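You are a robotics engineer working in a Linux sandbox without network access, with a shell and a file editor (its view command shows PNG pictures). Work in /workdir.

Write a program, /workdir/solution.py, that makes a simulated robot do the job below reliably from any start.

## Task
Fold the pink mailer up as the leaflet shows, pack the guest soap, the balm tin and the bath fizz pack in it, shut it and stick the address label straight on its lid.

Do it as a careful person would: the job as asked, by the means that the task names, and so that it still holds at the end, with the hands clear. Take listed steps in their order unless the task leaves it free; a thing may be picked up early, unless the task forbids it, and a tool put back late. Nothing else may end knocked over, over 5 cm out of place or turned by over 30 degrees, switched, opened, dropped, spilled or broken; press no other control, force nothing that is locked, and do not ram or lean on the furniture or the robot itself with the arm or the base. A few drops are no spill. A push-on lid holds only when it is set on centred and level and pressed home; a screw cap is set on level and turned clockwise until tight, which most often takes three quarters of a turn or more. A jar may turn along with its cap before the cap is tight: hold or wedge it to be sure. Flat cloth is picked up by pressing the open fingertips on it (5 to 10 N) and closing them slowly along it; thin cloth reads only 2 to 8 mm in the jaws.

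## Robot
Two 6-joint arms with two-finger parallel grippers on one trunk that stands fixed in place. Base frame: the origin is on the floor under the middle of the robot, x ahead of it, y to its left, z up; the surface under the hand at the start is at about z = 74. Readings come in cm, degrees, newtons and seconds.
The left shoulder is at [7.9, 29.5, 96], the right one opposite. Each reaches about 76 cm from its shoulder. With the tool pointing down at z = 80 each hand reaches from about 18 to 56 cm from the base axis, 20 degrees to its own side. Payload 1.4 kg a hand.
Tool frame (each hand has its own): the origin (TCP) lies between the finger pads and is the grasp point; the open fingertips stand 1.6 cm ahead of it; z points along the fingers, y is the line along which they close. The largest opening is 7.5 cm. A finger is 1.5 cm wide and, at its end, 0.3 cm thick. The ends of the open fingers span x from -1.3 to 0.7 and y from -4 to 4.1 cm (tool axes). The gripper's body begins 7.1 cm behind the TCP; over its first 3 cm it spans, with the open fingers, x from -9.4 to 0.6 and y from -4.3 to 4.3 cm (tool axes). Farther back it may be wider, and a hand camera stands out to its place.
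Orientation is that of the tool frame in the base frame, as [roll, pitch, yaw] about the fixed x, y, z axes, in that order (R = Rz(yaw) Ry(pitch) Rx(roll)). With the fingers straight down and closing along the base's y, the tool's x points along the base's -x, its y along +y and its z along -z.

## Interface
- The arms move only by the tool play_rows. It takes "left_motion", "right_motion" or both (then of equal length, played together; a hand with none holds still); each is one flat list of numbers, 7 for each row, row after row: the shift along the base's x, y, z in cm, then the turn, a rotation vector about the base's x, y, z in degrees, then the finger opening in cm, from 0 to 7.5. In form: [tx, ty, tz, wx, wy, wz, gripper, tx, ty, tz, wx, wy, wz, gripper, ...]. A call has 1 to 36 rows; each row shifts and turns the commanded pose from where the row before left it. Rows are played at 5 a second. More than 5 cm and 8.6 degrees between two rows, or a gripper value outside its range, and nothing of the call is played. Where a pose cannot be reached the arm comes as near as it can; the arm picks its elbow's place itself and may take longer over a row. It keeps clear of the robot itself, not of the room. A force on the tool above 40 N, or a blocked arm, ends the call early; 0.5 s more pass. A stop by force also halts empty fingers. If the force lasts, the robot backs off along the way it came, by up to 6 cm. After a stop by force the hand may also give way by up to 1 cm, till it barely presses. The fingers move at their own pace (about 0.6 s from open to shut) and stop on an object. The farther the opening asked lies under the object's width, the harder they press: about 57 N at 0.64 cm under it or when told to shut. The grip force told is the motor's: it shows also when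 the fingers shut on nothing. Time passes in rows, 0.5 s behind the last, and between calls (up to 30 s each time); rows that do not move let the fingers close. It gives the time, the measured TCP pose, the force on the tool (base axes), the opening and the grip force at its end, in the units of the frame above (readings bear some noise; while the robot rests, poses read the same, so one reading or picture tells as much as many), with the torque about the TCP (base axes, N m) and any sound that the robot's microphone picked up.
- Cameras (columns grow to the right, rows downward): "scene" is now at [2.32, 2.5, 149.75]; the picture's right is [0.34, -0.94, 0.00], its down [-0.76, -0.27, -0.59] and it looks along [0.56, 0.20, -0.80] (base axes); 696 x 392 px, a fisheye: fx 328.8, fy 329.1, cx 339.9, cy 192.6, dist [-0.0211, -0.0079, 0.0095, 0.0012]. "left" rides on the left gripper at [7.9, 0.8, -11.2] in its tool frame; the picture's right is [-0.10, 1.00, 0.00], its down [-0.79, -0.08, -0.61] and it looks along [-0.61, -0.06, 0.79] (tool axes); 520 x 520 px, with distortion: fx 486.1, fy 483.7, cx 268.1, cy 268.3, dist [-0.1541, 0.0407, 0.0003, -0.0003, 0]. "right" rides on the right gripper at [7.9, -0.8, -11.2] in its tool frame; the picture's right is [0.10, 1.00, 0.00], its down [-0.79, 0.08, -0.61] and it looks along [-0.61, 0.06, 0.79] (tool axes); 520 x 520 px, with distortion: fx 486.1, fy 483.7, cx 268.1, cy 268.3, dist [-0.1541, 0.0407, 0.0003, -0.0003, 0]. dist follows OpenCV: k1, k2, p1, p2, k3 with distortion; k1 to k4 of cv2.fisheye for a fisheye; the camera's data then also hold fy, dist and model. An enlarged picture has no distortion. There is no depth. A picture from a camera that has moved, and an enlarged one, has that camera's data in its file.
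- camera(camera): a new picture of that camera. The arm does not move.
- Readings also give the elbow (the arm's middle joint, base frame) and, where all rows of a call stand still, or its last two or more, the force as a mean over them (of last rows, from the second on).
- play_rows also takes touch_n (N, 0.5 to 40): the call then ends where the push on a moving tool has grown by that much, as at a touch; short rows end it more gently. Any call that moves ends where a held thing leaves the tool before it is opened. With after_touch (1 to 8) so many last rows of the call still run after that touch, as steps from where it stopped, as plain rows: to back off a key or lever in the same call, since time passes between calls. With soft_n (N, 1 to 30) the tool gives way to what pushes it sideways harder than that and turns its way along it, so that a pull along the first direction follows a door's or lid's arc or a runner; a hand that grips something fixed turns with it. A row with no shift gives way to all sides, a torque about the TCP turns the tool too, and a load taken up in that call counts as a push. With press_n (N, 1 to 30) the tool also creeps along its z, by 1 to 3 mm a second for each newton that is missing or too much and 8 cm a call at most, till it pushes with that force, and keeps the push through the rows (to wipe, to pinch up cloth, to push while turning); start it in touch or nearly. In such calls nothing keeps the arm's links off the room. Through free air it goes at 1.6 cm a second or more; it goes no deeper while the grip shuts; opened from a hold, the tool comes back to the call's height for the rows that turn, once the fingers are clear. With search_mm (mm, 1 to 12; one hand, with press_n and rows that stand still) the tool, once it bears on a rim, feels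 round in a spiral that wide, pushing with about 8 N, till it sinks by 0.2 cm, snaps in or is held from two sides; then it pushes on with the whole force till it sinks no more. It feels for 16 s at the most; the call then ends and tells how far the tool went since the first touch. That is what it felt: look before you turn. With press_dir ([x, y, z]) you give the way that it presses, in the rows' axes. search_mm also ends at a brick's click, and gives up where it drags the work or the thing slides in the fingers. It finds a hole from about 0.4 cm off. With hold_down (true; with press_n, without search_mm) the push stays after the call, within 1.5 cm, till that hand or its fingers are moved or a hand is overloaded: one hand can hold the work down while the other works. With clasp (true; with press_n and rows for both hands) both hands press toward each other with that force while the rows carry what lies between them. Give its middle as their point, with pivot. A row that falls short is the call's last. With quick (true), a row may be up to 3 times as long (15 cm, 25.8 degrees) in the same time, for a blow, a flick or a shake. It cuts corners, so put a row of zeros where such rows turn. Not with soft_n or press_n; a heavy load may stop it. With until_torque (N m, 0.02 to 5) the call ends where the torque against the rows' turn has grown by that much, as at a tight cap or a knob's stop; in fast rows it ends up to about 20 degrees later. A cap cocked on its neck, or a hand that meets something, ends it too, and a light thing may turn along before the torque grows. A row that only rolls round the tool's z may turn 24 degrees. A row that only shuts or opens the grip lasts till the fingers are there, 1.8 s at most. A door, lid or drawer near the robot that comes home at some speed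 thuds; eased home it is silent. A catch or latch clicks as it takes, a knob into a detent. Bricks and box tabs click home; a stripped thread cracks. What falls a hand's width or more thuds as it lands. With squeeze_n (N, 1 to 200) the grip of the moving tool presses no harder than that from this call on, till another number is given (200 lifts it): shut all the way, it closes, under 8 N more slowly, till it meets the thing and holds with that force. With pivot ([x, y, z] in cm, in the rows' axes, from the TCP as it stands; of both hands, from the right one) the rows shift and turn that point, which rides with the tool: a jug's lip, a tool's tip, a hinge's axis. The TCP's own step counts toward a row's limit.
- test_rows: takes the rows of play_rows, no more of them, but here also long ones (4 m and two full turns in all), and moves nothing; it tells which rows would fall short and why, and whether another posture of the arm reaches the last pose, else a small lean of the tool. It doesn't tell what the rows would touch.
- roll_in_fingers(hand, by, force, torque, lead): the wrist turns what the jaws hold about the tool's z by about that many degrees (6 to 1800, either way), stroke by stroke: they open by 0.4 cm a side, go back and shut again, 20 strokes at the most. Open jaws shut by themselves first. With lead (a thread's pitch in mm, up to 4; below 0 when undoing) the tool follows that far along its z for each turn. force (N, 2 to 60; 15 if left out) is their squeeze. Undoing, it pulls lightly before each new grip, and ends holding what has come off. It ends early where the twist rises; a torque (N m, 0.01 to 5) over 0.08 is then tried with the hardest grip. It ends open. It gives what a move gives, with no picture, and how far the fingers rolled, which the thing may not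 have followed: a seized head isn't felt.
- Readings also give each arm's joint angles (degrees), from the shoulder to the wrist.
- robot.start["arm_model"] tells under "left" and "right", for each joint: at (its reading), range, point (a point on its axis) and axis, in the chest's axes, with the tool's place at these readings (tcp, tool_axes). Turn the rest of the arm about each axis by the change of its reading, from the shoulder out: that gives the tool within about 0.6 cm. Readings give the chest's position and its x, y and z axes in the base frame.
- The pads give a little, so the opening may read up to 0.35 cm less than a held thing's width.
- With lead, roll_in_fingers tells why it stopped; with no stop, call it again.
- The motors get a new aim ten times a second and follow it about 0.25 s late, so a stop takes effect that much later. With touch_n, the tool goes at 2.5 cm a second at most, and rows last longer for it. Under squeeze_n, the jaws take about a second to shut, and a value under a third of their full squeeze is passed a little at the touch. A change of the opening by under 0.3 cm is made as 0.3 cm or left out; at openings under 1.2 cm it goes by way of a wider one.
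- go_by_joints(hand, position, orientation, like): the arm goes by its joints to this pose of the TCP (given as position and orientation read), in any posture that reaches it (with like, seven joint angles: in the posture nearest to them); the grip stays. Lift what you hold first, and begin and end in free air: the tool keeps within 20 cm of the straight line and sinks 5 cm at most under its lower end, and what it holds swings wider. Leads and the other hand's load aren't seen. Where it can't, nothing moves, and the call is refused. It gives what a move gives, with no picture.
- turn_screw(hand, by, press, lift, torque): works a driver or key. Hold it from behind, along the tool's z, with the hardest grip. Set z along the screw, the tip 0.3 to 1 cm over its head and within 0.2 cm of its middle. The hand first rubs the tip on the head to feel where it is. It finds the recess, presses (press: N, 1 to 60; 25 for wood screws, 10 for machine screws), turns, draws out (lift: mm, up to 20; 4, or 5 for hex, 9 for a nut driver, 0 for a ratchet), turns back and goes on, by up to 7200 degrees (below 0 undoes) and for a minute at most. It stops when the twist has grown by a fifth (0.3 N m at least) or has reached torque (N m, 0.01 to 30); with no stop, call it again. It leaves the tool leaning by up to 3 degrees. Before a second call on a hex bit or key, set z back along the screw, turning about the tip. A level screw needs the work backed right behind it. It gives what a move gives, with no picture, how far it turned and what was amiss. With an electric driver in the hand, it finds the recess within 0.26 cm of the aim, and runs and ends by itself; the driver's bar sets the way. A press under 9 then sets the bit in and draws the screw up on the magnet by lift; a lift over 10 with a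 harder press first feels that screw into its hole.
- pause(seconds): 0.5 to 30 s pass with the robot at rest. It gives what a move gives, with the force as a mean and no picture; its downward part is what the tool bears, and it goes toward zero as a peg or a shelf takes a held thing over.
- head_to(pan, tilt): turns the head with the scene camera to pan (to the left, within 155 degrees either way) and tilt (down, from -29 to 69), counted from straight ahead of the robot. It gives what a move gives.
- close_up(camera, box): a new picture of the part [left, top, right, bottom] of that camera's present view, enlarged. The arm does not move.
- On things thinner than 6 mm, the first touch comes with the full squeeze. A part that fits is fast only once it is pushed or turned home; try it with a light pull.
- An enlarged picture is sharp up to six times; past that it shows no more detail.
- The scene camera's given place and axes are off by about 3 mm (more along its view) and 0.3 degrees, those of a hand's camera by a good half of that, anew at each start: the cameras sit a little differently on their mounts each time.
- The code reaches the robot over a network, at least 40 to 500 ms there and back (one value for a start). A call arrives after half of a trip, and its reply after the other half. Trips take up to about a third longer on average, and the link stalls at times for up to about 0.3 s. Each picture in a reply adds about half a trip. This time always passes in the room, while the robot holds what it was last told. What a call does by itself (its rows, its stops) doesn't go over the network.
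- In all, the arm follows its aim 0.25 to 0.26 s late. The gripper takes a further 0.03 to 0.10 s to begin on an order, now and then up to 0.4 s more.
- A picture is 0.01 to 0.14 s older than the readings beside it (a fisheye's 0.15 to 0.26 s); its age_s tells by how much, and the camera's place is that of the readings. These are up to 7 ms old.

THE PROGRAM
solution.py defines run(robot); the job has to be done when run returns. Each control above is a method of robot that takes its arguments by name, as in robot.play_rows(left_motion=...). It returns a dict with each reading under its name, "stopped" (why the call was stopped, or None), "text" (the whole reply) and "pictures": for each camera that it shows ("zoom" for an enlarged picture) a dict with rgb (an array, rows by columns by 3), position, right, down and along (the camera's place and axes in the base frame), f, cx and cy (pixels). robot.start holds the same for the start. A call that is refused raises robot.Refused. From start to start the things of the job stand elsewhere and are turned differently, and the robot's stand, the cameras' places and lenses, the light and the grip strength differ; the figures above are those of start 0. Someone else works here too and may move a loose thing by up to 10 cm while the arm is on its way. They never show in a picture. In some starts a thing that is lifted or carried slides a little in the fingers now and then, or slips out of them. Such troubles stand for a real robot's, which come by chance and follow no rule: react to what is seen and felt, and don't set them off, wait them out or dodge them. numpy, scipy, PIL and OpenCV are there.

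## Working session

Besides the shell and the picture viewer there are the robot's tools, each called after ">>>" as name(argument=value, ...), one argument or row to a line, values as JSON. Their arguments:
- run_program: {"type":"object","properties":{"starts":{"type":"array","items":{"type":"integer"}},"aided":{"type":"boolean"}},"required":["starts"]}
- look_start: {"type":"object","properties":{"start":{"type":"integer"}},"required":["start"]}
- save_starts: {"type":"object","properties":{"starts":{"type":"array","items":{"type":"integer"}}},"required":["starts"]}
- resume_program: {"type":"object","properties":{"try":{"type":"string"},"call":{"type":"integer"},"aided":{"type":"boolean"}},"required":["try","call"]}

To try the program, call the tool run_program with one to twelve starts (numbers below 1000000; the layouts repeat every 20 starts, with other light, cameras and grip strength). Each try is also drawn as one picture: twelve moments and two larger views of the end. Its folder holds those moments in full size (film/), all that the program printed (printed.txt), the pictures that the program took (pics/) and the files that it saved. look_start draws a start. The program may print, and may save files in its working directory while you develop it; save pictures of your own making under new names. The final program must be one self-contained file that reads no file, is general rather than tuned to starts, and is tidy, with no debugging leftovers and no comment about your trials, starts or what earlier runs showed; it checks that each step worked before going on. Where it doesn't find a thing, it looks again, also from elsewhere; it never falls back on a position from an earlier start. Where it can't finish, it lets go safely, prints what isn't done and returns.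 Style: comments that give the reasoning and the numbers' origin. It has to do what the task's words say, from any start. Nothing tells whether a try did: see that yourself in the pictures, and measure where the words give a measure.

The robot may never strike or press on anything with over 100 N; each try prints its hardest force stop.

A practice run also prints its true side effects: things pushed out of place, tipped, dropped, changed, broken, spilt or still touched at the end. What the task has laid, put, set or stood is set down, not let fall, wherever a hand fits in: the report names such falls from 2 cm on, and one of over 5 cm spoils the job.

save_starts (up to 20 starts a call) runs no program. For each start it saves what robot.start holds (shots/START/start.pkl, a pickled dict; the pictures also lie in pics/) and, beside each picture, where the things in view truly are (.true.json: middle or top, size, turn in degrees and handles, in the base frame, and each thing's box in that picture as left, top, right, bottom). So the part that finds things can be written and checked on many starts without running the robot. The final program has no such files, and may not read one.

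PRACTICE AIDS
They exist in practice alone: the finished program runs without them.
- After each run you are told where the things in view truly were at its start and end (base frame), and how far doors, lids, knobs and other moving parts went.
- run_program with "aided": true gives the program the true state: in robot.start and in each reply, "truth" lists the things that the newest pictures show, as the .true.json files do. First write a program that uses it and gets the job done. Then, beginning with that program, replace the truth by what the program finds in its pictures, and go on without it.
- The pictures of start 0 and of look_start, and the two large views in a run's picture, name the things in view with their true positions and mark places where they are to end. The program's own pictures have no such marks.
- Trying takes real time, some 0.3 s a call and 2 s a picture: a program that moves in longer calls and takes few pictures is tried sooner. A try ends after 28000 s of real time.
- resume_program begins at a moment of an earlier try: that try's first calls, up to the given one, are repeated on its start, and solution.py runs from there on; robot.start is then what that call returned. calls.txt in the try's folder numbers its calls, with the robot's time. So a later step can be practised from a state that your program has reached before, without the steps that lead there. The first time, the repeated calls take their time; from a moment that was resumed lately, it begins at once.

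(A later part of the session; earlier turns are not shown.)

```bash
cd /workdir && cat dev/d_move.py dev/d_watch.py
```

```text
TIP = np.array([0, 0, 1.6])
OPEN = 7.5
STIFFNESS = np.radians([80, 80, 80, 10, 10, 10])


class Push:
    def __init__(self, force=(0, 0, 0), point=TIP):
        self.force, self.point = np.r_[force, np.subtract(point, TIP)], point


class Pace:
    def __init__(self, speed, swing=False):
        self.speed, self.swing = speed, swing


TRAVEL, CARRY, BRISK, STEADY, SLOW = Pace(22, swing=True), Pace(15, swing=True), Pace(12), Pace(6), Pace(3)


class Failed(Exception):
    pass


def tool(p, R, point=TIP):
    """The TCP pose that puts a point of the tool at p."""
    return pose(R, np.asarray(p, float) - R @ point)


def rows_needed(hand, a, b, speed):
    """At 5 rows a second, for fingertips that go at that speed (cm/s); no joint turns by more than 7 degrees a row."""
    way = np.linalg.norm(apply(fk(hand, b), TIP) - apply(fk(hand, a), TIP))
    return int(np.ceil(max(way / speed * 5, abs(b - a).max() / min(7, speed * 1.2)) - 1e-6))


def straight(hand, start, end, count):
    """Joint angles that take the fingertips along a straight line."""
    a, b = (fk(hand, q) @ pose(p=TIP) for q in (start, end))
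    line = np.linspace(start, end, count + 1)[1:]
    for k in range(count - 1):
        q, margin = ik(hand, blend(a, b, (k + 1) / count) @ pose(p=-TIP))
        if margin > 0 and abs(q - line[k]).max() < 45:
            line[k] = q
    return line


def slack(q, way):
    """How far the joints stand off their readings: shoulder and wrist sag with their level reach, and the unloaded joints have play."""
    upper, fore, hand = np.cos(np.radians([90 - q[1], q[1] + q[2] - 90 - FORE_BEND, q[1] + q[2] + q[3] - 90]))
    return np.array([0, 0.33 * upper + 0.2 * fore, 0, 1.4 * hand, 0, 0]) - way * (0.13, 0.1, 0, 0, 0.15, 0.13)


class Arm:
    spring, carried = np.zeros(6), ()

    def __init__(self, hand, reply):
        self.hand = hand
        self.sent = read_pose(hand, reply)
        self.q = ik(hand, self.sent)[0]
        self.grip = OPEN
        self.offset, self.stand, self.mount = np.zeros(6), np.eye(4), np.eye(4)
        self.way = np.zeros(6)
        self.friction = np.array([0.35, 1.5, 1.0, 1.0, 0.9, 0.65])
        self.bias = np.array([0, -0.3, 0.1, -0.2, 0, 0])
        self.push = Push().force
        self.note(reply)

    def note(self, reply):
        self.read = read_pose(self.hand, reply)
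        self.q_read = ik(self.hand, self.read)[0]
        self.width, self.joints = reply[self.hand + "_width"], list(reply[self.hand + "_joint angles"])

    def motors(self, q):
        """The readings at which the real arm puts its tool where the ideal one does at q."""
        q = ik(self.hand, inv(self.stand) @ fk(self.hand, q))[0]
        return q - self.offset - slack(q, self.way)

    @property
    def goal(self):
        return fk(self.hand, self.q)

    @property
    def now(self):
        return self.stand @ fk(self.hand, self.q_read + self.offset + slack(self.q_read, self.way))

    @property
    def parts(self):
        return arm_parts(self.hand, ik(self.hand, self.now)[0], self.width)

    @property
    def aimed_parts(self):
        """The arm as it is commanded: the robot checks that against itself, though a push keeps the real arm short of it."""
        return arm_parts(self.hand, self.q - self.offset + self.yielding(self.q, self.push), self.grip)

    def load(self):
        """The force that the fingertip exerts, from how far the joints lag behind their aim."""
        lag = ik(self.hand, self.sent)[0] - self.q_read - self.bias - self.friction * self.way
        J = jacobian(self.hand, self.q_read, TIP + self.push[3:])[:3].T
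        return np.linalg.lstsq(J / (STIFFNESS * self.friction)[:, None], lag / self.friction, rcond=None)[0]

    def yielding(self, q, push):
        """By how many degrees the joints give way under a push."""
        return jacobian(self.hand, q, TIP + push[3:])[:3].T @ push[:3] / STIFFNESS

    def command(self, q, push):
        spring = self.yielding(q, push)
        turn = spring - self.spring if np.allclose(q, self.q) else q - self.q
        self.way = 0.5 * self.way if push[2] < -6 and np.allclose(turn, 0) else np.clip(self.way + turn / 0.15, -1, 1)
        self.q, self.push, self.spring = q, push, spring
        aimed = np.clip(self.motors(q) + self.bias + self.friction * self.way + spring, LOW + 0.3, HIGH - 0.3)
        return fk(self.hand, aimed)


class Rig:
    def __init__(self, robot):
        self.robot = robot
        self.arm = {hand: Arm(hand, robot.start) for hand in HANDS}
        self.table = 74.0
        self.scene_mount = np.eye(4)
        self.clicks, self.rolled = 0, ()
        self.box = self.board = self.head = self.holder = None
        self.angles, self.things, self.places, self.wood = dict.fromkeys(PANELS, 0.0), {}, {}, {}

    def call(self, name, **arguments):
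        reply = getattr(self.robot, name)(**arguments)
        self.clicks += sum(line.count("click") for line in reply["text"].splitlines() if line.startswith("heard"))
        if "left_position" in reply:
            for arm in self.arm.values():
                arm.note(reply)
        return reply

    def sampled(self, hand, path, speed, swing):
        """Joint angles, opening and push, one for each row, along a path. Its items are poses, openings, pushes
        and paces; those in one tuple are reached together."""
        arm = self.arm[hand]
        q, grip, push, out = arm.q, arm.grip, arm.push, []
        for item in path:
            end, width, force, n = q, grip, push, 0
            for goal in item if isinstance(item, tuple) else [item]:
                if isinstance(goal, Pace):
                    speed, swing = goal.speed, goal.swing
                elif isinstance(goal, Push):
                    force = goal.force
                    n = max(n, 1, np.linalg.norm((force - push)[:3]) / 6)
                elif np.isscalar(goal):
                    width, n = goal, max(n, 1)
                else:
                    end, margin = ik(hand, goal)
                    if margin < 0:
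                        raise Failed(f"the {hand} hand cannot reach {goal[:3, 3].round(1)} {end.round()}")
            if swing and end is not q:
                corners = self.route(hand, q, end, max(grip, width))
                line = np.concatenate([np.linspace(a, b, rows_needed(hand, a, b, speed) + 1)[1:] for a, b in zip(corners, corners[1:])])
            else:
                line = straight(hand, q, end, max(int(np.ceil(n)), rows_needed(hand, q, end, speed)))
            for k, step in enumerate(line):
                t = (k + 1) / len(line)
                out.append((step, grip + t * (width - grip), push + t * (force - push)))
            q, grip, push = end, width, force
        return out

    def obstacles(self, hand):
        other = self.arm[OTHER[hand]]
        card = list(panel_bodies(self.box, self.angles).values()) if self.box is not None else []
        return [TRUNK, block((0, 99), (-99, 99), (60, self.table)), *card, *self.things.values(), *arm_parts(other.hand, other.q, other.grip)]

    def route(self, hand, start, end, width):
        """Corners of a way through free air, in joint angles: the direct one, or ever wider detours till one is clear."""
        fences, rng = Fences(self.obstacles(hand)), np.random.default_rng(0)

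        def room(q):
            return fences.gaps(arm_parts(hand, q, width) + [apply(fk(hand, q), body) for body in self.arm[hand].carried])

        needed, best = np.minimum(2, np.minimum(room(start), room(end))) - 0.3, (-np.inf, None)
        for spread in np.r_[0, np.linspace(2, 14, 150)]:
            corners = [start, end]
            for t in sorted(rng.random(2)) if spread else ():
                via, margin = ik(hand, pose(p=spread * (rng.normal(size=3) * 0.6 + 0.5 * Z)) @ fk(hand, start + t * (end - start)))
                corners[-1:] = [via, end] if margin > 2 else [end]
            worst = np.inf
            for q in rng.permutation(np.concatenate([np.linspace(a, b, rows_needed(hand, a, b, 9) + 2) for a, b in zip(corners, corners[1:])])):
                worst = min(worst, (room(q) - needed).min())
                if worst < best[0]:
                    break
            else:
                best = worst, corners
                if worst >= 0:
                    break
        if best[0] < 0: print('   route', hand, round(spread, 1), round(best[0], 1))  #dev
        return best[1]

    def move(self, paths, speed=6.0, swing=False, rest=1, **options):
        """Play paths ({hand: poses and openings}) together; speed is that of the fingertips in cm/s."""
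        steps = {hand: self.sampled(hand, path, speed, swing) for hand, path in paths.items()}
        rows = []
        for k in range(max(map(len, steps.values())) + rest):
            rows.append({})
            for hand, step in steps.items():
                arm = self.arm[hand]
                q, arm.grip, push = step[min(k, len(step) - 1)]
                rows[-1][hand] = arm.command(q, push), arm.grip * (arm.grip >= 1.2)
            self.dev_check({hand: (0, T) for hand, (T, _) in rows[-1].items()})  #dev
        self.play(rows, **options)

    def short_steps(self, rows):
        """The rows, with others put between them where a step is over the limit of 5 cm or 8.6 degrees."""
        before, out = {hand: arm.sent for hand, arm in self.arm.items()}, []
        for row in rows:
            parts = 1 + int(max((np.linalg.norm(between(before[hand], T).reshape(2, 3), axis=1) / (4.9, 8.5)).max() for hand, (T, _) in row.items()))
            out += [{hand: (blend(before[hand], T, (n + 1) / parts), width) for hand, (T, width) in row.items()} for n in range(parts)]
            before = {hand: T for hand, (T, _) in row.items()}
        return out

    def play(self, rows, **options):
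        """Send rows ({hand: (commanded pose, opening)}). A call that ends early leaves the commanded poses unknown, so they are set anew."""
        while rows:
            rows = self.short_steps(rows)
            count = -(-len(rows) // -(-len(rows) // 36))
            motions = {hand + "_motion": [] for hand in rows[0]}
            for row in rows[:count]:
                for hand, (T, width) in row.items():
                    motions[hand + "_motion"] += [*between(self.arm[hand].sent, T).tolist(), float(width)]
                    self.arm[hand].sent = T
            reply = self.call("play_rows", **motions, **options)
            short = re.search(r"\(row (\d+): ([^;]*); short by ([\d.]+) cm", reply["text"])
            gave = re.search(r"stopped in row (\d+).*the held thing left", reply["text"])
            if short and not reply["stopped"] and "meet" not in short[2] and float(short[3]) < 0.3:
                count = int(short[1])
                for hand, (T, _) in rows[count - 1].items():
                    self.command_anew(hand, T)
            elif reply["stopped"] or "out of reach" in reply["text"]:
                wanted = {hand: (arm.sent, arm.grip) for hand, arm in self.arm.items()}
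                for hand, arm in self.arm.items():
                    self.command_anew(hand, arm.read)
                if not gave or any(len(arm.carried) for arm in self.arm.values()):
                    for arm in self.arm.values():
                        arm.q, arm.way, arm.push = ik(arm.hand, arm.now)[0], np.zeros(6), Push().force
                    raise Failed("a move ended early: " + str(reply["stopped"] or short and short[2]))
                # A flap that gives way between the jaws is taken for a dropped thing: carry on from that row.
                count = min(count, int(gave[1]))
                self.play([wanted | rows[count - 1]])
            rows = rows[count:]

    def command_anew(self, hand, T):
        arm = self.arm[hand]
        arm.sent = T
        try:
            self.call("go_by_joints", hand=hand, position=T[:3, 3].tolist(), like=arm.joints,
                      orientation=Rot.from_matrix(T[:3, :3]).as_euler("xyz", degrees=True).tolist())
        except self.robot.Refused:
            arm.sent = arm.read

    def go(self, hand, *path, **how):
        self.move({hand: path}, **how)

    def zoom(self, middle, radius):
        """An enlarged scene picture of a ball of that radius."""
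        spokes = np.array([self.scene.T[:3, k] * s for k in (0, 1) for s in (1, -1)])
        px = self.scene.project(np.asarray(middle) + radius * spokes)
        size = np.array(self.scene.rgb.shape[1::-1])
        box = np.r_[np.clip(px.min(0), 0, size - 20), np.clip(px.max(0), 20, size)]
        view = View(self.call("close_up", camera="scene", box=[int(b) for b in box])["pictures"]["zoom"])
        view.T = view.T @ self.scene_mount
        return view

    def overview(self, pan=0, tilt=58):
        if self.head != (pan, tilt):
            self.head = pan, tilt
            self.call("head_to", pan=pan, tilt=tilt)
            self.call("pause", seconds=0.5)
        self.scene = View(self.call("camera", camera="scene")["pictures"]["scene"])
        self.scene.T = self.scene.T @ self.scene_mount
        return self.scene

    def hand_view(self, hand):
        arm = self.arm[hand]
        view = View(self.call("camera", camera=hand)["pictures"][hand])
        view.on_tool = inv(arm.read) @ view.T
        view.T = arm.now @ view.on_tool @ arm.mount
        return view

    def park(self, *hands):
        places = {hand: pose(aim(SIDE[hand] * 40, 0), (25, SIDE[hand] * 46, 98)) for hand in hands}
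        paths = {hand: [T] for hand, T in places.items() if not np.allclose(T, self.arm[hand].goal)}
        if paths:
            self.move(paths, speed=20, swing=True)

    def calibrate(self):
        self.park(*HANDS)
        for pan, tilt in ((0, 58), (15, 50), (-15, 50), (0, 66)):
            blank = search_blank(self.overview(pan, tilt), self.table)
            if blank is not None:
                break
        else:
            raise Failed("the mailer was not found")
        view = self.zoom(apply(blank, (6, 0, 0)), 24)
        above = Sighting(view, inv(view.T) @ blank, (25, 12, 6, 4, 3))
        self.wood, sights = {"scene": above.wood}, []
        for hand, arm in self.arm.items():
            s, lags = SIDE[hand], []
            middle = apply(blank, (3, 0, 0))
            bearing = np.degrees(np.arctan2(middle[1] - 30 * s, middle[0] - 6))
            for turn, tilt, roll, distance in ((0, 20, 85, 32), (-50, 35, 100, 26), (-30, 12, 20, 31), (0, 5, -10, 26), (40, 30, -110, 31), (-40, 30, -50, 27)):
                R = aim(bearing + s * turn, tilt, s * roll)
                T = tool(middle, R, np.array([7.9, 0, -11.2]) + distance * np.array([-0.61, 0, 0.79]))
                T[2, 3] = max(T[2, 3], self.table + 11)
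                T[0, 3] = max(T[0, 3], 33)
                while ik(hand, T)[1] < 6 and ik(hand, T)[0][2] < 70:
                    T[:3, 3] -= rot(Z, bearing) @ X
                if ik(hand, T)[1] < 3:
                    continue
                self.go(hand, T, speed=20, swing=True, rest=3)
                view = self.hand_view(hand)
                sight = Sighting(view, inv(view.T) @ blank, (60, 40, 25, 15, 8, 5, 4))
                lags.append((arm.way, ik(hand, arm.sent)[0] - arm.q_read))
                print(hand, sight.good, len(sight.points), arm.q.round())  #dev
                if sight.good:
                    sights.append((arm, arm.q_read, arm.way, view.on_tool, sight))
                    blank = self.adjust(blank, above, sights)
                    self.wood[hand] = sight.wood
            way, lag = np.array(lags).transpose(1, 2, 0)
            for j in range(6):
                A = np.r_[np.c_[np.ones(way.shape[1]), way[j]], np.eye(2)]
                arm.bias[j], arm.friction[j] = np.linalg.lstsq(A, np.r_[lag[j], arm.bias[j], arm.friction[j]], rcond=None)[0]
            self.park(hand)
        self.box = blank
        self.overview()
        self.calibrated = self.look() < 1.5 and all(sum(sight[0] is arm for sight in sights) >= 3 for arm in self.arm.values())

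    def adjust(self, blank, above, sights):
        def weights(sight):
            return np.linalg.cholesky(np.linalg.inv(np.linalg.inv(sight.information) + np.diag(np.repeat((0.04, 0.08), 3) ** 2))).T

        def offset(A, B):
            D = inv(A) @ B
            return np.r_[D[:3, 3], rotvec(D[:3, :3])]

        def adopt(x):
            for arm, y in zip(self.arm.values(), x[10:].reshape(2, -1)):
                shoulder = pose(p=(6, 30 * SIDE[arm.hand], 96))
                arm.offset, arm.mount, arm.stand = y[:6], nudge(y[6:12]), shoulder @ nudge(np.r_[y[12:], 0]) @ inv(shoulder)
            self.table, self.scene_mount = 74 + x[2], nudge(x[4:10])
            return level(blank[0, 3] + x[0], blank[1, 3] + x[1], self.table, yaw_of(blank) + x[3])

        def misfit(x):
            place = adopt(x)
            cameras = [above.view.T @ self.scene_mount]
            cameras += [arm.stand @ fk(arm.hand, q + arm.offset + slack(q, way)) @ on_tool @ arm.mount for arm, q, way, on_tool, _ in sights]
            errors = np.concatenate([W @ offset(sight.blank, inv(camera) @ place) for camera, (sight, W) in zip(cameras, weighted)])
            return np.r_[x / spread, errors / (1 + (errors / 3) ** 2) ** 0.25]

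        per_arm = [0.6, 0.35, 0.2, 1.7, 1.6, 2.2] + [0.17, 0.17, 0.25] + [0.13] * 3 + [0.43] * 3 + [0.7] * 2
        spread = np.array([3, 3, 0.1, 5] + [0.25, 0.25, 0.4] + [0.25] * 3 + 2 * per_arm)
        weighted = [(sight, weights(sight)) for sight in [above] + [sight[-1] for sight in sights]]
        fit = least_squares(misfit, 0 * spread, x_scale=spread, ftol=1e-4)
        self.dev_fit = fit.x, fit.fun[44:].std()  #dev
        return adopt(fit.x)


class Watch(Rig):
    """Keeps track of the mailer (box, angles), of the things to handle (places) and of all that is in the way (things)."""

    def hiding(self):
        return [part for arm in self.arm.values() for part in arm.parts]

    def look(self, *loose):
        """Find the mailer anew, with the angles of the loose panels. Gives how far it is from where it was expected."""
        expected = self.box
        for radius in (21, 21, 40, 21):
            likeness = Likeness(self.zoom(apply(self.box, (4, 0, 3)), radius), self.wood["scene"], self.hiding())
            before, (self.box, angles) = self.box, likeness.fit(self.box, self.angles, loose)
            if radius < 30 and apart(before, self.box) < 6 and likeness.share(self.box, angles) > 0.6:
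                self.angles = angles
                return apart(expected, self.box)
        raise Failed("the mailer is not to be seen")

    def approach(self, hand, *path):
        """Bring a hand near the mailer. Unless the other one holds it, someone may have moved it meanwhile."""
        self.go(hand, TRAVEL, *path, rest=0)
        if self.arm[OTHER[hand]].goal[2, 3] > self.table + 20 and self.look() > 1.5:
            raise Failed("the mailer has been moved")

    def support(self, name, place):
        """The height of what a thing lies on at that place."""
        if name == LABEL:
            return self.table + 7.5
        if self.board is None or within(self.board, place, 11.5, 6):
            return self.table + 0.8
        return self.table + CARD * within(self.box, place, 5.6, 8.8)

    def note(self, name, place):
        self.places[name] = place
        self.things["feeder" if name == LABEL else name] = apply(place, FEEDER if name == LABEL else BODIES[name])
        return place

    def find(self, name):
        """Look for a thing where it was last, then all over the table, then with the head turned."""
        def guesses():
            if name in self.places:
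                yield self.places[name]
            high = 0.7 * BODIES[name][:, 2].max()
            for pan, tilt in ((0, 58), (25, 52), (-25, 52), (0, 67), (0, 58)):
                for guess in candidates(self.overview(pan, tilt), self.wood["scene"], name, self.table + (7.5 if name == LABEL else 0.8) + high):
                    yield guess

        for guess in guesses():
            view = self.zoom(guess[:3, 3], 9)
            guess = level(*guess[:2, 3], self.support(name, guess), yaw_of(guess))
            place, share = match_thing(view, self.wood["scene"], name, guess, (0, 60, 120), hiding=self.hiding())
            if share > (0.65 if name == LABEL else 0.35):
                return self.note(name, place)
        raise Failed(f"the {name} is not to be seen")

    def confirm(self, camera, name, expected):
        """Where a camera sees a thing near its expected place. What the hand's own camera sees is free of the arm's errors."""
        if camera == "scene":
            place, share = match_thing(self.zoom(expected[:3, 3], 9), self.wood[camera], name, expected, hiding=self.hiding())
        else:
            place, share = match_thing(self.hand_view(camera), self.wood[camera], name, expected, rise=0.3, hiding=self.arm[camera].parts[:4])
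        if share < 0.35 or np.linalg.norm((place - expected)[:3, 3]) > 3:
            raise Failed(f"the {name} is not where it was")
        return pose(expected[:3, :3], place[:3, 3]) if name == "balm tin" else place

    def survey(self):
        """Find the gifts, the label, and strip by strip the near edge of whatever stands at the back of the table."""
        x, y = np.meshgrid(np.arange(40, 85, 0.5), np.arange(-42, 58, 0.5), indexing="ij")
        soap, fizz, tin, _ = (self.find(name)[:3, 3] for name in BODIES)
        self.board = level(*np.median([soap, fizz, tin], axis=0)[:2], self.table, np.degrees(np.arctan2(*(soap - fizz)[1::-1])))
        self.things["board"] = apply(self.board, BOARD)
        view = self.zoom((55, 0, self.table), 58)
        known = cv2.dilate(shadow(view, self.things.values()), np.ones((17, 17)))
        clutter = (colours(view.rgb, self.wood["scene"])["clutter"] > known).astype(np.uint8)
        clutter = cv2.morphologyEx(view.from_above(x, y, self.table, clutter), cv2.MORPH_OPEN, np.ones((3, 3)))
        for k in range(0, x.shape[1], 8):
            if (rows := np.flatnonzero(clutter[:, k:k + 8].any(1))).size:
                self.things[f"clutter {k}"] = np.array([(x[rows[0], 0] + back, y[0, k] + left, self.table + up)
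                                                        for back, up in ((0, 0), (0, 2), (3, 7), (16, 27), (20, 0)) for left in (0, 4)])
```

```bash
cd /workdir && cat dev/z_dev.py dev/exp.py; cat P; cat S; cat build.sh; ls; ls runs 2>/dev/null | tail -20
```

```text
import pickle, os, time, json, copy
np.set_printoptions(precision=2, suppress=True, linewidth=220)
_print = print; DEBUG = os.environ.get('DBG')
def print(*a):
    with open('log.txt', 'a') as f: _print(*a, file=f)
SHORT = {'front wall': 'F', 'back wall': 'B', 'lid': 'Lid', 'left outer wall': 'Lo', 'left wall top': 'Lt', 'left inner wall': 'Li', 'right outer wall': 'Ro', 'right wall top': 'Rt', 'right inner wall': 'Ri',
         'left front ear': 'LFe', 'left back ear': 'LBe', 'right front ear': 'RFe', 'right back ear': 'RBe', 'left lid wing': 'Lw', 'right lid wing': 'Rw'}
KNOWN = ('stops so far', 'time', 'left_', 'right_', 'chest', 'head', 'right joints', 'left joints', 'taken')
STUFF=[np.array([(x,y,z) for x,y in((27,-30),(38,-25),(62,-25),(62,-55),(27,-55)) for z in(74,81.5)]), block((28,66),(23,52),(74,77.2))]
gaps=lambda a,b: Fences(b).gaps(a)
def pname(n): return n[12:].replace(' wall', '').replace('lid wing', 'wing').replace(' flap', '')
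class Dev(Job):
    ncall = 0; truth = {}; verbose = False; t = 0
    def call(self, name, **kw):
        r = Job.call(self, name, **kw)
        self.last = {k: v for k, v in r.items() if 'gripper' in k} or getattr(self, 'last', {}); self.ncall += 1; self.t = r.get('time', self.t)
        if r.get('truth'): self.truth = self.truth | {t['name']: t | {'at': self.ncall} for t in r['truth']}
        extra = [l for l in r['text'].split('\n') if not l.startswith(KNOWN) and 'of its own' not in l]
        if extra: print('   !!', self.ncall, extra)
        if name in ('close_up', 'camera'):
            with open('truths.jsonl', 'a') as f: f.write(json.dumps([self.ncall, sorted(os.listdir('pics'))[-1], r.get('truth')]) + '\n')
        if name == 'play_rows':
            with open('arms.pkl', 'ab') as f: pickle.dump((self.ncall, {h: dict(a.__dict__) for h, a in self.arm.items()}, getattr(self, 'box', None), {k: v for k, v in self.__dict__.items() if k in ('angles', 'holder', 'rolled', 'places', 'things', 'clicks', 'taken', 'in_hand')}), f)
            moved = [h for h in HANDS if h + '_motion' in kw]
            if self.verbose == 'own': self.call('camera', camera=moved[0])
            if self.verbose == 'other': self.call('camera', camera=OTHER[moved[0]])
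            if self.verbose == 'zoom': self.zoom(apply(self.arm[moved[0]].now, TIP), 12)
            if self.verbose: self.show(moved)
        return r
    worst = {}
    def dev_check(self, hands):
        P = {h: arm_parts(h, a.q, a.grip) for h, a in self.arm.items()}
        def note(k, g):
            if g.min() < self.worst.get(k, (99,))[0]: self.worst[k] = (round(float(g.min()), 1), [int(i) for i in np.unravel_index(g.argmin(), g.shape)], self.ncall + 1)
        note('hands', gaps(P['left'], P['right']))
        C = {h: arm_parts(h, ik(h, hands[h][1] if h in hands else a.sent)[0], a.grip) for h, a in self.arm.items()}
        note('cmd hands', gaps(C['left'], C['right']))
        for h in hands:
            q = self.arm[h].q
            note('cmd trunk', gaps(C[h], [TRUNK])[:, 0])
            note('trunk', gaps(P[h], [TRUNK])[:, 0]); note('table', np.array([p[:, 2].min() - 74 + 9 * (k < 4) for k, p in enumerate(P[h])]))
            if self.box is not None: note('card', gaps(P[h], list(panel_bodies(self.box, self.angles).values())) + 9 * (np.arange(len(P[h])) < 2)[:, None])
            note('stuff', gaps(P[h], list(self.things.values()) or [TRUNK]))
            note('joint', np.minimum(q - LOW, HIGH - q))
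    def show(self, hands=(), tag=''):
        s = f'{self.ncall} {tag}'
        for h in hands:
            a = self.arm[h]; Bi = inv(self.box)
            P = TIP + a.push[3:]; p = apply(Bi @ a.now, P)
            s += f' {h[0]}{p.round(1)} e{(p - apply(Bi @ a.goal, P)).round(1)} r{(self.box[:3, :3].T @ between(a.goal, a.now)[3:]).round().astype(int)} f{(self.box[:3, :3].T @ a.load()).round(1)} w{a.width:.1f}/{self.last[h + "_gripper_force"]:.0f}'
        m = self.truth.get('pink mailer'); b = ''
        if m: b += f" box{apply(inv(self.box), m['centre']).round(1)} {m['yaw'] + 90 - yaw_of(self.box):.0f}/{m['tilt']}"
        b += ' ' + ' '.join(f"{SHORT.get(n[12:], n[12:])}{'=' if t.get('at') == self.ncall else '~'}{t['now']:.0f}" for n, t in sorted(self.truth.items()) if abs(t.get('now', 0)) > 2.5)
        t = self.truth.get('address label')
        if t and t['at'] == self.ncall and t['centre'][2] != 81.5: b += f" label{t['centre']} {t['yaw'] + 90}/{t['tilt']} {t['foot_top_z']}"
        for n in GIFTS:
            t = self.truth.get(n); p = t and apply(inv(self.true_box()), t['centre'])
            if t and t['at'] == self.ncall and (abs(p[1]) < 9 or p[2] > 3) and not self.angles['left wing'] > 9: b += f" {n.split()[1]}{p.round(1)}/{t['tilt']}"
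        if tag or b != getattr(self, 'shown', ''): s += b
        self.shown = b
        print(' '.join(s.split()))
    def true_box(self):
        m = self.truth['pink mailer']; return level(*m['centre'][:2], self.table, m['yaw'] + 90)
    def look(self, *loose):
        far = Job.look(self, *loose)
        if 'pink mailer' in self.truth:
            e = between(self.true_box(), self.box)[[0, 1, 5]]; self.e0 = getattr(self, 'e0', e)
            bad = [f"{k}:{t['now']:.0f}>{self.angles[k]:.0f}" for n, t in self.truth.items() if (k := pname(n)) in PANELS and t['at'] == self.ncall and abs(t['now'] - self.angles[k]) > (5 if k in loose else 14)]
            if bad or np.linalg.norm((e - self.e0) / (1, 1, 4)) > .55: print('   SEE', self.ncall, (e - self.e0).round(1), *bad)
            self.show(tag='@ ' + sorted(os.listdir('pics'))[-1][:3])
        else: print(self.ncall, '@', sorted(os.listdir('pics'))[-1][:3], f'box{self.box[:2, 3].round(1)} {yaw_of(self.box):.0f}', *(f"{''.join(w[0] for w in k.title().split())}={self.angles[k]:.0f}" for k in PANELS if self.angles[k]))
        return far
    def confirm(self, hand, name, expected):
        T = Job.confirm(self, hand, name, expected); print('   confirm', self.ncall, name.split()[1], between(expected, T)[[0, 1, 2, 5]].round(1)); return T
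    def snap(self, tag='', radius=19):
        self.zoom(apply(self.box, (2, 0, 4)), radius); self.show(tag='@' + tag + ' ' + sorted(os.listdir('pics'))[-1][:3])
    def save(self, tag):
        pickle.dump({k: v for k, v in self.__dict__.items() if k not in ('robot', 'arm', 'scene')} | {'_arm': {h: a.__dict__ for h, a in self.arm.items()}, '_scene': self.scene.__dict__}, open(f'ck_{tag}.pkl', 'wb'))
        print(f'== {tag} done: call {self.ncall} t {self.t}'); self.worst.clear()
    def load(self, f):
        d = pickle.load(open(f, 'rb'))
        for h, a in d.pop('_arm').items(): self.arm[h].__dict__.update(a); self.arm[h].push = np.r_[self.arm[h].push, 0, 0, 0][:6]
        self.scene = View.__new__(View); self.scene.__dict__.update(d.pop('_scene'))
        self.__dict__.update(d)
        if hasattr(self.arm['left'], 'give'):
            from types import SimpleNamespace as NS
            c = pickle.load(open('/workdir/cal.pkl', 'rb'))[int(re.search(r'start(\d+)', f)[1])]
            for a in self.arm.values(): del a.give
            D = self.adjust(c['blank'], NS(**c['above'], view=NS(T=c['above']['T'])), [(self.arm[h], q, w, o, NS(**s)) for h, q, w, o, s in c['sights']]) @ inv(c['blank'])
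            self.box = D @ self.box; self.places = {k: D @ T for k, T in self.places.items()}; self.__dict__.pop('e0', 0)
            for h, a in self.arm.items(): a.q = ik(h, a.now)[0]

def run(robot):
    j = Dev(robot)
    if RESUME: j.load('/workdir/runs/' + RESUME)
    try:
        for st in STAGES:
            name, *args = st.split(':'); j.stage = st
            globals()[name](j, *args) if name.startswith('x_') else getattr(j, name)(*args)
            j.save(st.replace(':', '_'))
    except Exception:
        import traceback; print(*traceback.format_exc().splitlines()[-4::3])
        j.snap('fail')
    robot.head_to(pan=150, tilt=0)

VS = {}
def V(value, lo, hi):
    import sys; f = sys._getframe(1)
    return VS.setdefault((f.f_code.co_name, f.f_lineno, f.f_lasti), [value, lo, hi])[0]
def x_v(j,how=True): j.verbose=how
def x_q(j): j.verbose=False
def x_peek(j,hand='right',u=3,v=8,z=3,head=80,tilt=30,dist=28):
    R=aim(float(head),float(tilt),0)
    j.go(hand,TRAVEL,tool(apply(j.box,(float(u),float(v),float(z))),R,np.array([7.9,0,-11.2])+float(dist)*np.array([-.61,0,.79])),rest=2)
    j.call('camera',camera=hand)
def x_cam(j,hand): j.call('camera',camera=hand)
def x_top(j,hand='right',v=8.3):
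    R=jaws(180,35); s=SIDE[hand]; p=fingertip(R,X,0)
    T=j.at((0,s*float(v),5.55),R,p); c=j.clicks
    j.go(hand,BRISK,raised(T,1.5),0,0,SLOW,T)
    for f in (5,12,18,23,28,33):
        j.go(hand,SLOW,(T,Push(-f*Z,p)),rest=2)
        if j.clicks>c+1: break
    j.call('camera',camera=hand); j.call('camera',camera=OTHER[hand])
    j.let_go(hand)
def x_park(j): j.park(*HANDS); j.look()
def x_set(j,x,y,yaw=0): j.box=level(float(x),float(y),74,float(yaw))
def x_g(j,k,v): globals()[k]=float(v)
def x_label(j):
    j.park(*HANDS); j.overview(-40,50); j.zoom((50.7,-42.9,81),9); t=j.truth['address label']; print(t); print([(n,t) for n,t in j.truth.items() if 'pink' not in n and n not in GIFTS and n!='address label'])
    c=np.array(t['centre'])
    for p,R in (((43,-36,86),jaws(90,50)),((44,-44,86),jaws(190,55))):
        j.go('right',TRAVEL,tool(p,R),rest=2); j.call('camera',camera='right')
def x_wait(j,n=5,dt=2):
    for _ in range(int(n)): j.call('pause',seconds=float(dt)); j.snap('wait',14)
#!/bin/bash
# P run from to [cols width step] : log lines of calls from..to; montage of the pictures among them
cd /workdir; d=runs/$1; python3 - "$@" <<'F'
import sys,re,json,subprocess
d='runs/'+sys.argv[1]; a,b=int(sys.argv[2]),int(sys.argv[3]); old={}
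for l in open(d+'/log.txt'):
    m=re.match(r'\s*(?:!! |SEE |confirm )?(\d+) ',l)
    new={k:int(v) for k,v in re.findall(r' (\w+)[=~](-?\d+)',l)}
    if m and a<=int(m[1])<=b:
        l=re.sub(r' (\w+)[=~](-?\d+)',lambda x:x[0] if abs(int(x[2])-old.get(x[1],0))>1 else '',l.rstrip()); print(re.sub(r' r\[[-0-9 ]+\]','',l)[:220])
    if new: old=new
fs=[d+'/pics/'+j[1] for j in map(json.loads,open(d+'/truths.jsonl')) if a<=j[0]<=b]
if len(sys.argv)>4: subprocess.run(['python3','mont.py','pics/m.png',sys.argv[4],sys.argv[5],*[f.replace('.json','.png') for f in fs[::int((sys.argv[6:] or [1])[0])]]])
F
#!/usr/bin/env python3
# S run-prefix : events of a batch; angles at the ends of stages
import sys,re,glob
for d in sorted(glob.glob(f'/workdir/runs/{sys.argv[1]}*')):
    old={}; new={}; out=['#### '+d.split('/')[-1]]
    for l in open(d+'/log.txt'):
        l=l.strip()
        if re.match(r'\d+ @',l): new={k:int(v) for k,v in re.findall(r'(\w+)[=~](-?\d+)',l)}; n=l.split()[0]
        elif re.match(r'\d+ [lr]\[|(left|right) True|nominal|confirm|== x_|.*heard: click, click',l): pass
        elif l.startswith('=='):
            out.append(f"<{l.split()[1]} {l.split()[4]} "+' '.join(f'{k}{v}' for k,v in new.items() if abs(v-old.get(k,0))>4 and k[-1] not in 'oit')+'>'); old=new
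        else: out.append('\n  '+re.sub(r'[~^]{4,} ?|np.int64| \(the readings.*','',l)[:170]+'\n')
    print(' '.join(out).replace('\n \n','\n').replace(' >','>'))
#!/bin/bash
# build.sh "stage stage ..." [run/ck_x.pkl]
cd /workdir
cat dev/[a-z]_*.py dev/exp.py > solution.py
echo "STAGES='$1'.replace('ALL','survey back_ears front walls set_for_packing pack_all wing:left wing:right shut label').split(); RESUME='$2'" >> solution.py
python3 -c "import solution" && [ -n "$2" ] && python3 -c "import pickle;print('resume at call',pickle.load(open('runs/$2','rb'))['ncall'])"
true
B
D
L
P
S
build.sh
cal.pkl
data.py
dev
dev_bak_095
dev_bak_100
dev_bak_102
dry.py
ed.py
mkck.py
mont.py
opt.py
pics
runs
shots
solution.py
start0
terr.py
tlook.py
tthing.py
100_start3
100_start5
100_start8
101_start0
101_start10
101_start11
101_start17
101_start3
101_start5
101_start8
101_start9
102_start5
104_start0
104_start1
104_start15
104_start17
104_start3
104_start5
104_start8
104_start9
```

```bash
cd /workdir && for s in 17 9; do echo "## $s"; grep -n "not in the fingers" -B14 runs/104_start$s/log.txt | head -16 | sed 's/ r\[[-0-9 ]*\]//' | cut -c1-230; done
```

```text
## 17
148-172 r[ -0.4 -19.8 0.9] e[-0.1 -1.5 -0.8] f[ 3.4 5.8 -5.7] w0.0/39 box[0.7 0.1 1.1] 2/6 B=86 F~82 LBe=88 LFe=88 Lo=6 RBe~87 RFe~88
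149-173 l[1.9 8.9 3.3] e[-0.2 0.7 -0.2] f[-2.1 -0.5 -4.5] w0.2/51 r[ -0.2 -19.1 1.1] e[ 0.1 -1.1 -0.6] r[-2 1 -1] f[ 1.1 4.9 -1.2] w0.0/39 box[1. 0.4 0.1] 2/0 B=87 F~82 LBe=90 LFe=88 RBe~87 RFe~88 Ri=5 Ro=8 Rt=6
150-174 r[ -0.3 -18.9 1.5] e[-0. -1.6 -0.7] f[ 4.5 7.8 -5.9] w0.0/40 box[0.7 0.4 0.1] 2/0 B=87 F~82 LBe=91 LFe=88 RBe~87 RFe~88 Ri=9 Ro=7 Rt=10
151-175 r[ 0.8 -15.4 5. ] e[1.1 0.1 0.8] f[-2.1 1.6 3.6] w0.0/40 box[0.8 0.7 0.1] 2/0 B~87 F~82 LBe=91 LFe=88 RBe~87 RFe=88 Ri=23 Ro=11 Rt=36
152-176 r[ 0.7 -12.3 7.4] e[1. 0.6 1. ] f[ 0.6 2.9 -2.2] w1.7/0 box[0.8 0.7 0.1] 2/0 B~87 F~82 LBe=91 LFe=88 RBe=87 RFe=88 Ri=20 Ro=36 Rt=44
153-177 r[ 0.4 -8.6 8.7] e[0.7 1. 0.9] f[ 0.8 2.6 -3.4] w4.0/0 box[0.8 0.7 0.1] 2/0 B~87 F~82 LBe=91 LFe=88 RBe=87 RFe=88 Ri=17 Ro=67 Rt=39
154-178 r[ 0. -5.1 7.8] e[0.3 0.7 0.4] f[ 1.4 2.7 -4.9] w5.1/0 box[0.8 0.7 0.1] 2/0 B~87 F~82 LBe=91 LFe=88 RBe=90 RFe=90 Ri=17 Ro=90 Rt=41
155-179 r[-0. -4.5 5.1] e[0.3 0.2 0.2] f[ 1.8 2.9 -6.9] w4.8/1 box[0.8 0.7 0.1] 2/0 B~87 F~82 LBe=91 LFe=88 RBe=90 RFe=90 Ri=27 Ro=90 Rt=74
156-180 r[ 0.2 -5. 2.8] e[0.5 0.4 0.2] f[-1.8 -1. -0.5] w3.7/0 box[0.8 0.6 0.1] 2/0 B~87 F=84 LBe=90 LFe=88 RBe=90 RFe=90 Ri=53 Ro=90 Rt=85
157-181 r[ 0.2 -5.7 2.1] e[0.5 0.5 0.2] f[-2.4 -1.8 1.3] w2.9/1 box[0.8 0.6 0.1] 2/0 B~87 F=84 LBe=90 LFe=88 RBe=89 RFe=90 Ri=60 Ro=88 Rt=91
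158-182 r[ 0.2 -7.8 2. ] e[0.5 0.7 0.1] f[-1.8 -1.4 1.7] w1.8/7 box[0.7 0.5 0.1] 2/0 B~87 F~84 LBe=90 LFe=88 RBe=89 RFe=89 Ri=81 Ro=89 Rt=85
159-183 r[ 0.3 -7.8 2. ] e[0.6 0.7 0.1] f[-1.6 -1.3 1.3] w1.7/14 box[0.7 0.5 0.1] 2/0 B~87 F~84 LBe=90 LFe=88 RBe=90 RFe=90 Ri=88 Ro=90 Rt=79
160-184 r[-0.3 -7.8 1.4] e[0. 0.7 0.4] f[ 1.5 0.2 -20.1] w1.6/15 box[0.7 0.5 0.1] 2/0 B~87 F~84 LBe=90 LFe=88 RBe=90 RFe=90 Ri=89 Ro=90 Rt=78
161-185 r[-0.2 -7.8 1.4] e[0.1 0.7 0.4] f[ 1.3 0.2 -19.7] w1.6/15 box[0.7 0.5 0.1] 2/0 B~87 F~84 LBe=90 LFe=88 RBe=90 RFe=90 Ri=90 Ro=90 Rt=78
162:roll the side walls: the side wall is not in the fingers
## 9
163-181 l[-0.7 19.7 0.8] e[-0.4 1.4 -0.9] f[ 3.1 -5.6 -6.7] w0.0/42 box[-0.2 0.2 1.2] -2/7 B=89 F~85 LBe~92 LFe~89 RBe=88 RFe=88 Ro=7
164-182 l[-0.5 19. 1. ] e[-0.2 1. -0.7] f[ 1.2 -4.6 -2. ] w0.0/42 r[ 1.5 -9. 3.3] e[-0. -0.5 -0.2] r[ 0 0 -1] f[-2.6 0. -4.9] w0.2/58 box[ 0.1 -0.1 0.2] -2/0 B=89 F~85 LBe~92 LFe~89 Li=6 Lo=10 Lt=7 RBe=89 RFe=88
165-183 l[-0.1 18.5 2.4] e[0.2 1.2 0.2] f[ 6.4 -9.1 -12.3] w0.0/42 box[-0. 0.2 0.1] -4/0 B=89 F~85 LBe~92 LFe~89 Li=13 Lo=12 Lt=14 RBe=88 RFe=88
166-184 l[ 0.4 15.2 5.2] e[ 0.7 -0.3 1. ] f[ 1.2 -3. -2.7] w0.0/42 box[-0. 0.2 0.1] -4/0 B~89 F~85 LBe~92 LFe=89 Li=17 Lo=18 Lt=40 RBe=88 RFe=88
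167-185 l[ 0.2 12.2 7.6] e[ 0.5 -0.3 0.8] f[ 0.1 -1.6 -2.2] w2.0/0 box[-0. 0.2 0.1] -4/0 B~89 F~85 LBe~92 LFe=89 Li=13 Lo=46 Lt=40 RBe=88 RFe=88
168-186 l[-0.1 8.8 8.8] e[ 0.2 -0.8 1. ] f[ 0.2 -0.8 -1.5] w4.0/0 box[-0. 0.2 0.1] -4/0 B~89 F~85 LBe=92 LFe=89 Li=11 Lo=74 Lt=34 RBe=88 RFe=88
169-187 l[-0.2 5.8 7.8] e[ 0.1 -0.3 0.3] f[ 0.4 -1.8 -3.8] w5.1/0 box[-0. 0.2 0.1] -4/0 B~89 F~85 LBe=92 LFe=91 Li=14 Lo=90 Lt=43 RBe=88 RFe=88
170-188 l[-0.3 4.7 5.1] e[-0. -0. -0.2] f[-1.5 0.8 0.5] w4.8/0 box[-0. 0.2 0.1] -4/0 B~89 F=85 LBe=92 LFe=91 Li=15 Lo=90 Lt=85 RBe=88 RFe=88
171-189 l[0.1 5.2 2.9] e[ 0.4 -0.2 0.3] f[ 0.3 -0.1 -3.6] w3.7/1 box[-0. 0.2 0.1] -4/0 B~89 F=85 LBe=92 LFe=90 Li=37 Lo=90 Lt=97 RBe=88 RFe=88
172-190 l[0. 6. 2.] e[ 0.3 -0.2 0.1] f[ 0. 0.5 -2.8] w3.0/0 box[-0. 0.2 0.1] -4/0 B~89 F=86 LBe=92 LFe=90 Li=52 Lo=90 Lt=98 RBe=88 RFe=88
173-191 l[-0.1 7.9 1.9] e[ 0.2 -0.6 -0. ] f[-0.9 1.2 1.4] w2.1/13 box[-0.1 0.1 0.1] -2/0 B~89 F=85 LBe=89 LFe=89 Li=66 Lo=89 Lt=95 RBe=89 RFe=88
174-192 l[-0.1 7.9 1.9] e[ 0.2 -0.6 -0. ] f[-0.9 1.2 1.4] w2.1/12
175-193 l[-0.4 8.2 1.4] e[-0.1 -0.3 0.4] f[ -0.1 0.7 -19.4] w2.2/15
176-194 l[-0.4 8.1 1.5] e[-0.1 -0.4 0.5] f[ 0.1 0.7 -19.7] w2.2/15
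177:roll the side walls: the side wall is not in the fingers
```

```bash
cd /workdir && for b in 095 100 102; do echo "#### $b"; sed -n '/def roll_side/,/def shift/p' dev_bak_$b/e_job.py | sed -n '/marks = \[(17/,$p'; done
```

```text
#### 095
#### 100
            marks = [(17.6, 1.9, 28, 0, 1, 1.2), (15.5, 4.2, 28, 0, 1.3, 1.1), (12.5, 6.8, 25, 2, 1.4, 0.4), (9.6, 7.8, 22, 4, 2.5, -0.3), (7.2, 8, 20, 5, 3, -1.5),
                     (5.4, 7.2, 18, 5.2, 2.2, -2.6)]
        else:
            self.go(hand, TRAVEL, step(13, 12, 25, 5), BRISK, step(12, 5.8, 35, 5))
            marks = [(11, 5.8, 35, 5, 1, 0), (7.3, 6.4, 30, 5, 2, 0), (5, 6.2, 22, 5, 2.5, -1)]
        marks = np.array(marks + [(4.7, 5.7, 15, 5, 1.2, -3.4), (4.7, 4, 12, 4.5, 0.3, -4.5), (5.4, 2.4, 7, 3.7, 0, -6), (6.2, 1.5, 1, 2.9, -0.5, -6)])
        self.follow(hand, [step(*(a + t * (b - a))) for a, b in zip(marks, marks[1:]) for t in np.linspace(0.125, 1, 8)], stride=2.5, limit=2)
        self.go(hand, step(7, 2, 0, 2), SLOW, step(8.5, 2, 0, 0), rest=6, squeeze_n=10)
        self.go(hand, SLOW, step(8.5, 1.5, 0, 0, 0, -10), step(8.5, 0.6, 0, 0, 0, -22), rest=4)
        self.go(hand, (arm.now, Push()), 2.5, 2.5, BRISK, raised(arm.now, 7), squeeze_n=200)
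        if self.clicks < clicks + 2:
            R = jaws(180, 35)
            point = fingertip(R, X, 0)
            ridge = self.at((0, apply(inv(self.box) @ arm.now, TIP)[1], 5.55), R, point)
            self.go(hand, raised(ridge, 1.5), 0, 0, SLOW, ridge, Push(-5 * Z, point), Push(-12 * Z, point))
            self.let_go(hand)
        self.angles.update(zip((hand + " outer", hand + " top", hand + " inner"), (90, 84, 95) if self.clicks > clicks else (49, 51, 61)))
        self.park(hand)
        self.look()

    def shift(self, hand, place):
#### 102
            marks = [(17.6, 1.9, 28, 0, 1, 1.2), (15.5, 4.2, 28, 0, 1.3, 1.1), (12.5, 6.8, 25, 2, 1.4, 0.4), (9.6, 7.8, 22, 4, 2.5, -0.3), (7.2, 8, 20, 5, 3, -1.5),
                     (5.4, 7.2, 18, 5.2, 2.2, -2.6)]
        else:
            self.go(hand, TRAVEL, step(13, 12, 25, 5), BRISK, step(12, 5.8, 35, 5))
            marks = [(11, 5.8, 35, 5, 1, 0), (7.3, 6.4, 30, 5, 2, 0), (5, 6.2, 22, 5, 2.5, -1)]
        marks = np.array(marks + [(4.7, 5.7, 15, 5, 1.2, -3.4), (4.7, 4, 12, 4.5, 0.3, -4.5), (5.4, 2.4, 7, 3.7, 0, -6), (6.2, 1.5, 1, 2.9, -0.5, -6)])
        self.follow(hand, [step(*(a + t * (b - a))) for a, b in zip(marks, marks[1:]) for t in np.linspace(0.125, 1, 8)], stride=2.5, limit=2)
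        self.go(hand, step(7, 2.3, 0, 2), SLOW, step(8.5, 2.8, 0, 0), rest=0, squeeze_n=30)
        self.grasp(hand, "side wall", 0.5, 1.3)
        self.go(hand, 0, 0, SLOW, step(8.5, 2.4, 0, 0, 0, -8), step(8.5, 1.4, 0, 0, 0, -14), rest=4, squeeze_n=8)
        self.go(hand, (arm.now, Push()), 2.5, 2.5, BRISK, raised(arm.now, 7), squeeze_n=200)
        if self.clicks < clicks + 2:
            R = jaws(180, 35)
            point = fingertip(R, X, 0)
            ridge = self.at((0, apply(inv(self.box) @ arm.now, TIP)[1], 5.55), R, point)
            self.go(hand, raised(ridge, 1.5), 0, 0, SLOW, ridge, Push(-5 * Z, point), Push(-12 * Z, point))
            self.let_go(hand)
        if self.clicks == clicks:
            raise Failed("the tabs did not click")
        self.angles.update(zip(panels, (90, 84, 95)))
        self.rolled += (hand,)
        self.park(hand)
        self.look()

    def shift(self, hand, place):
```

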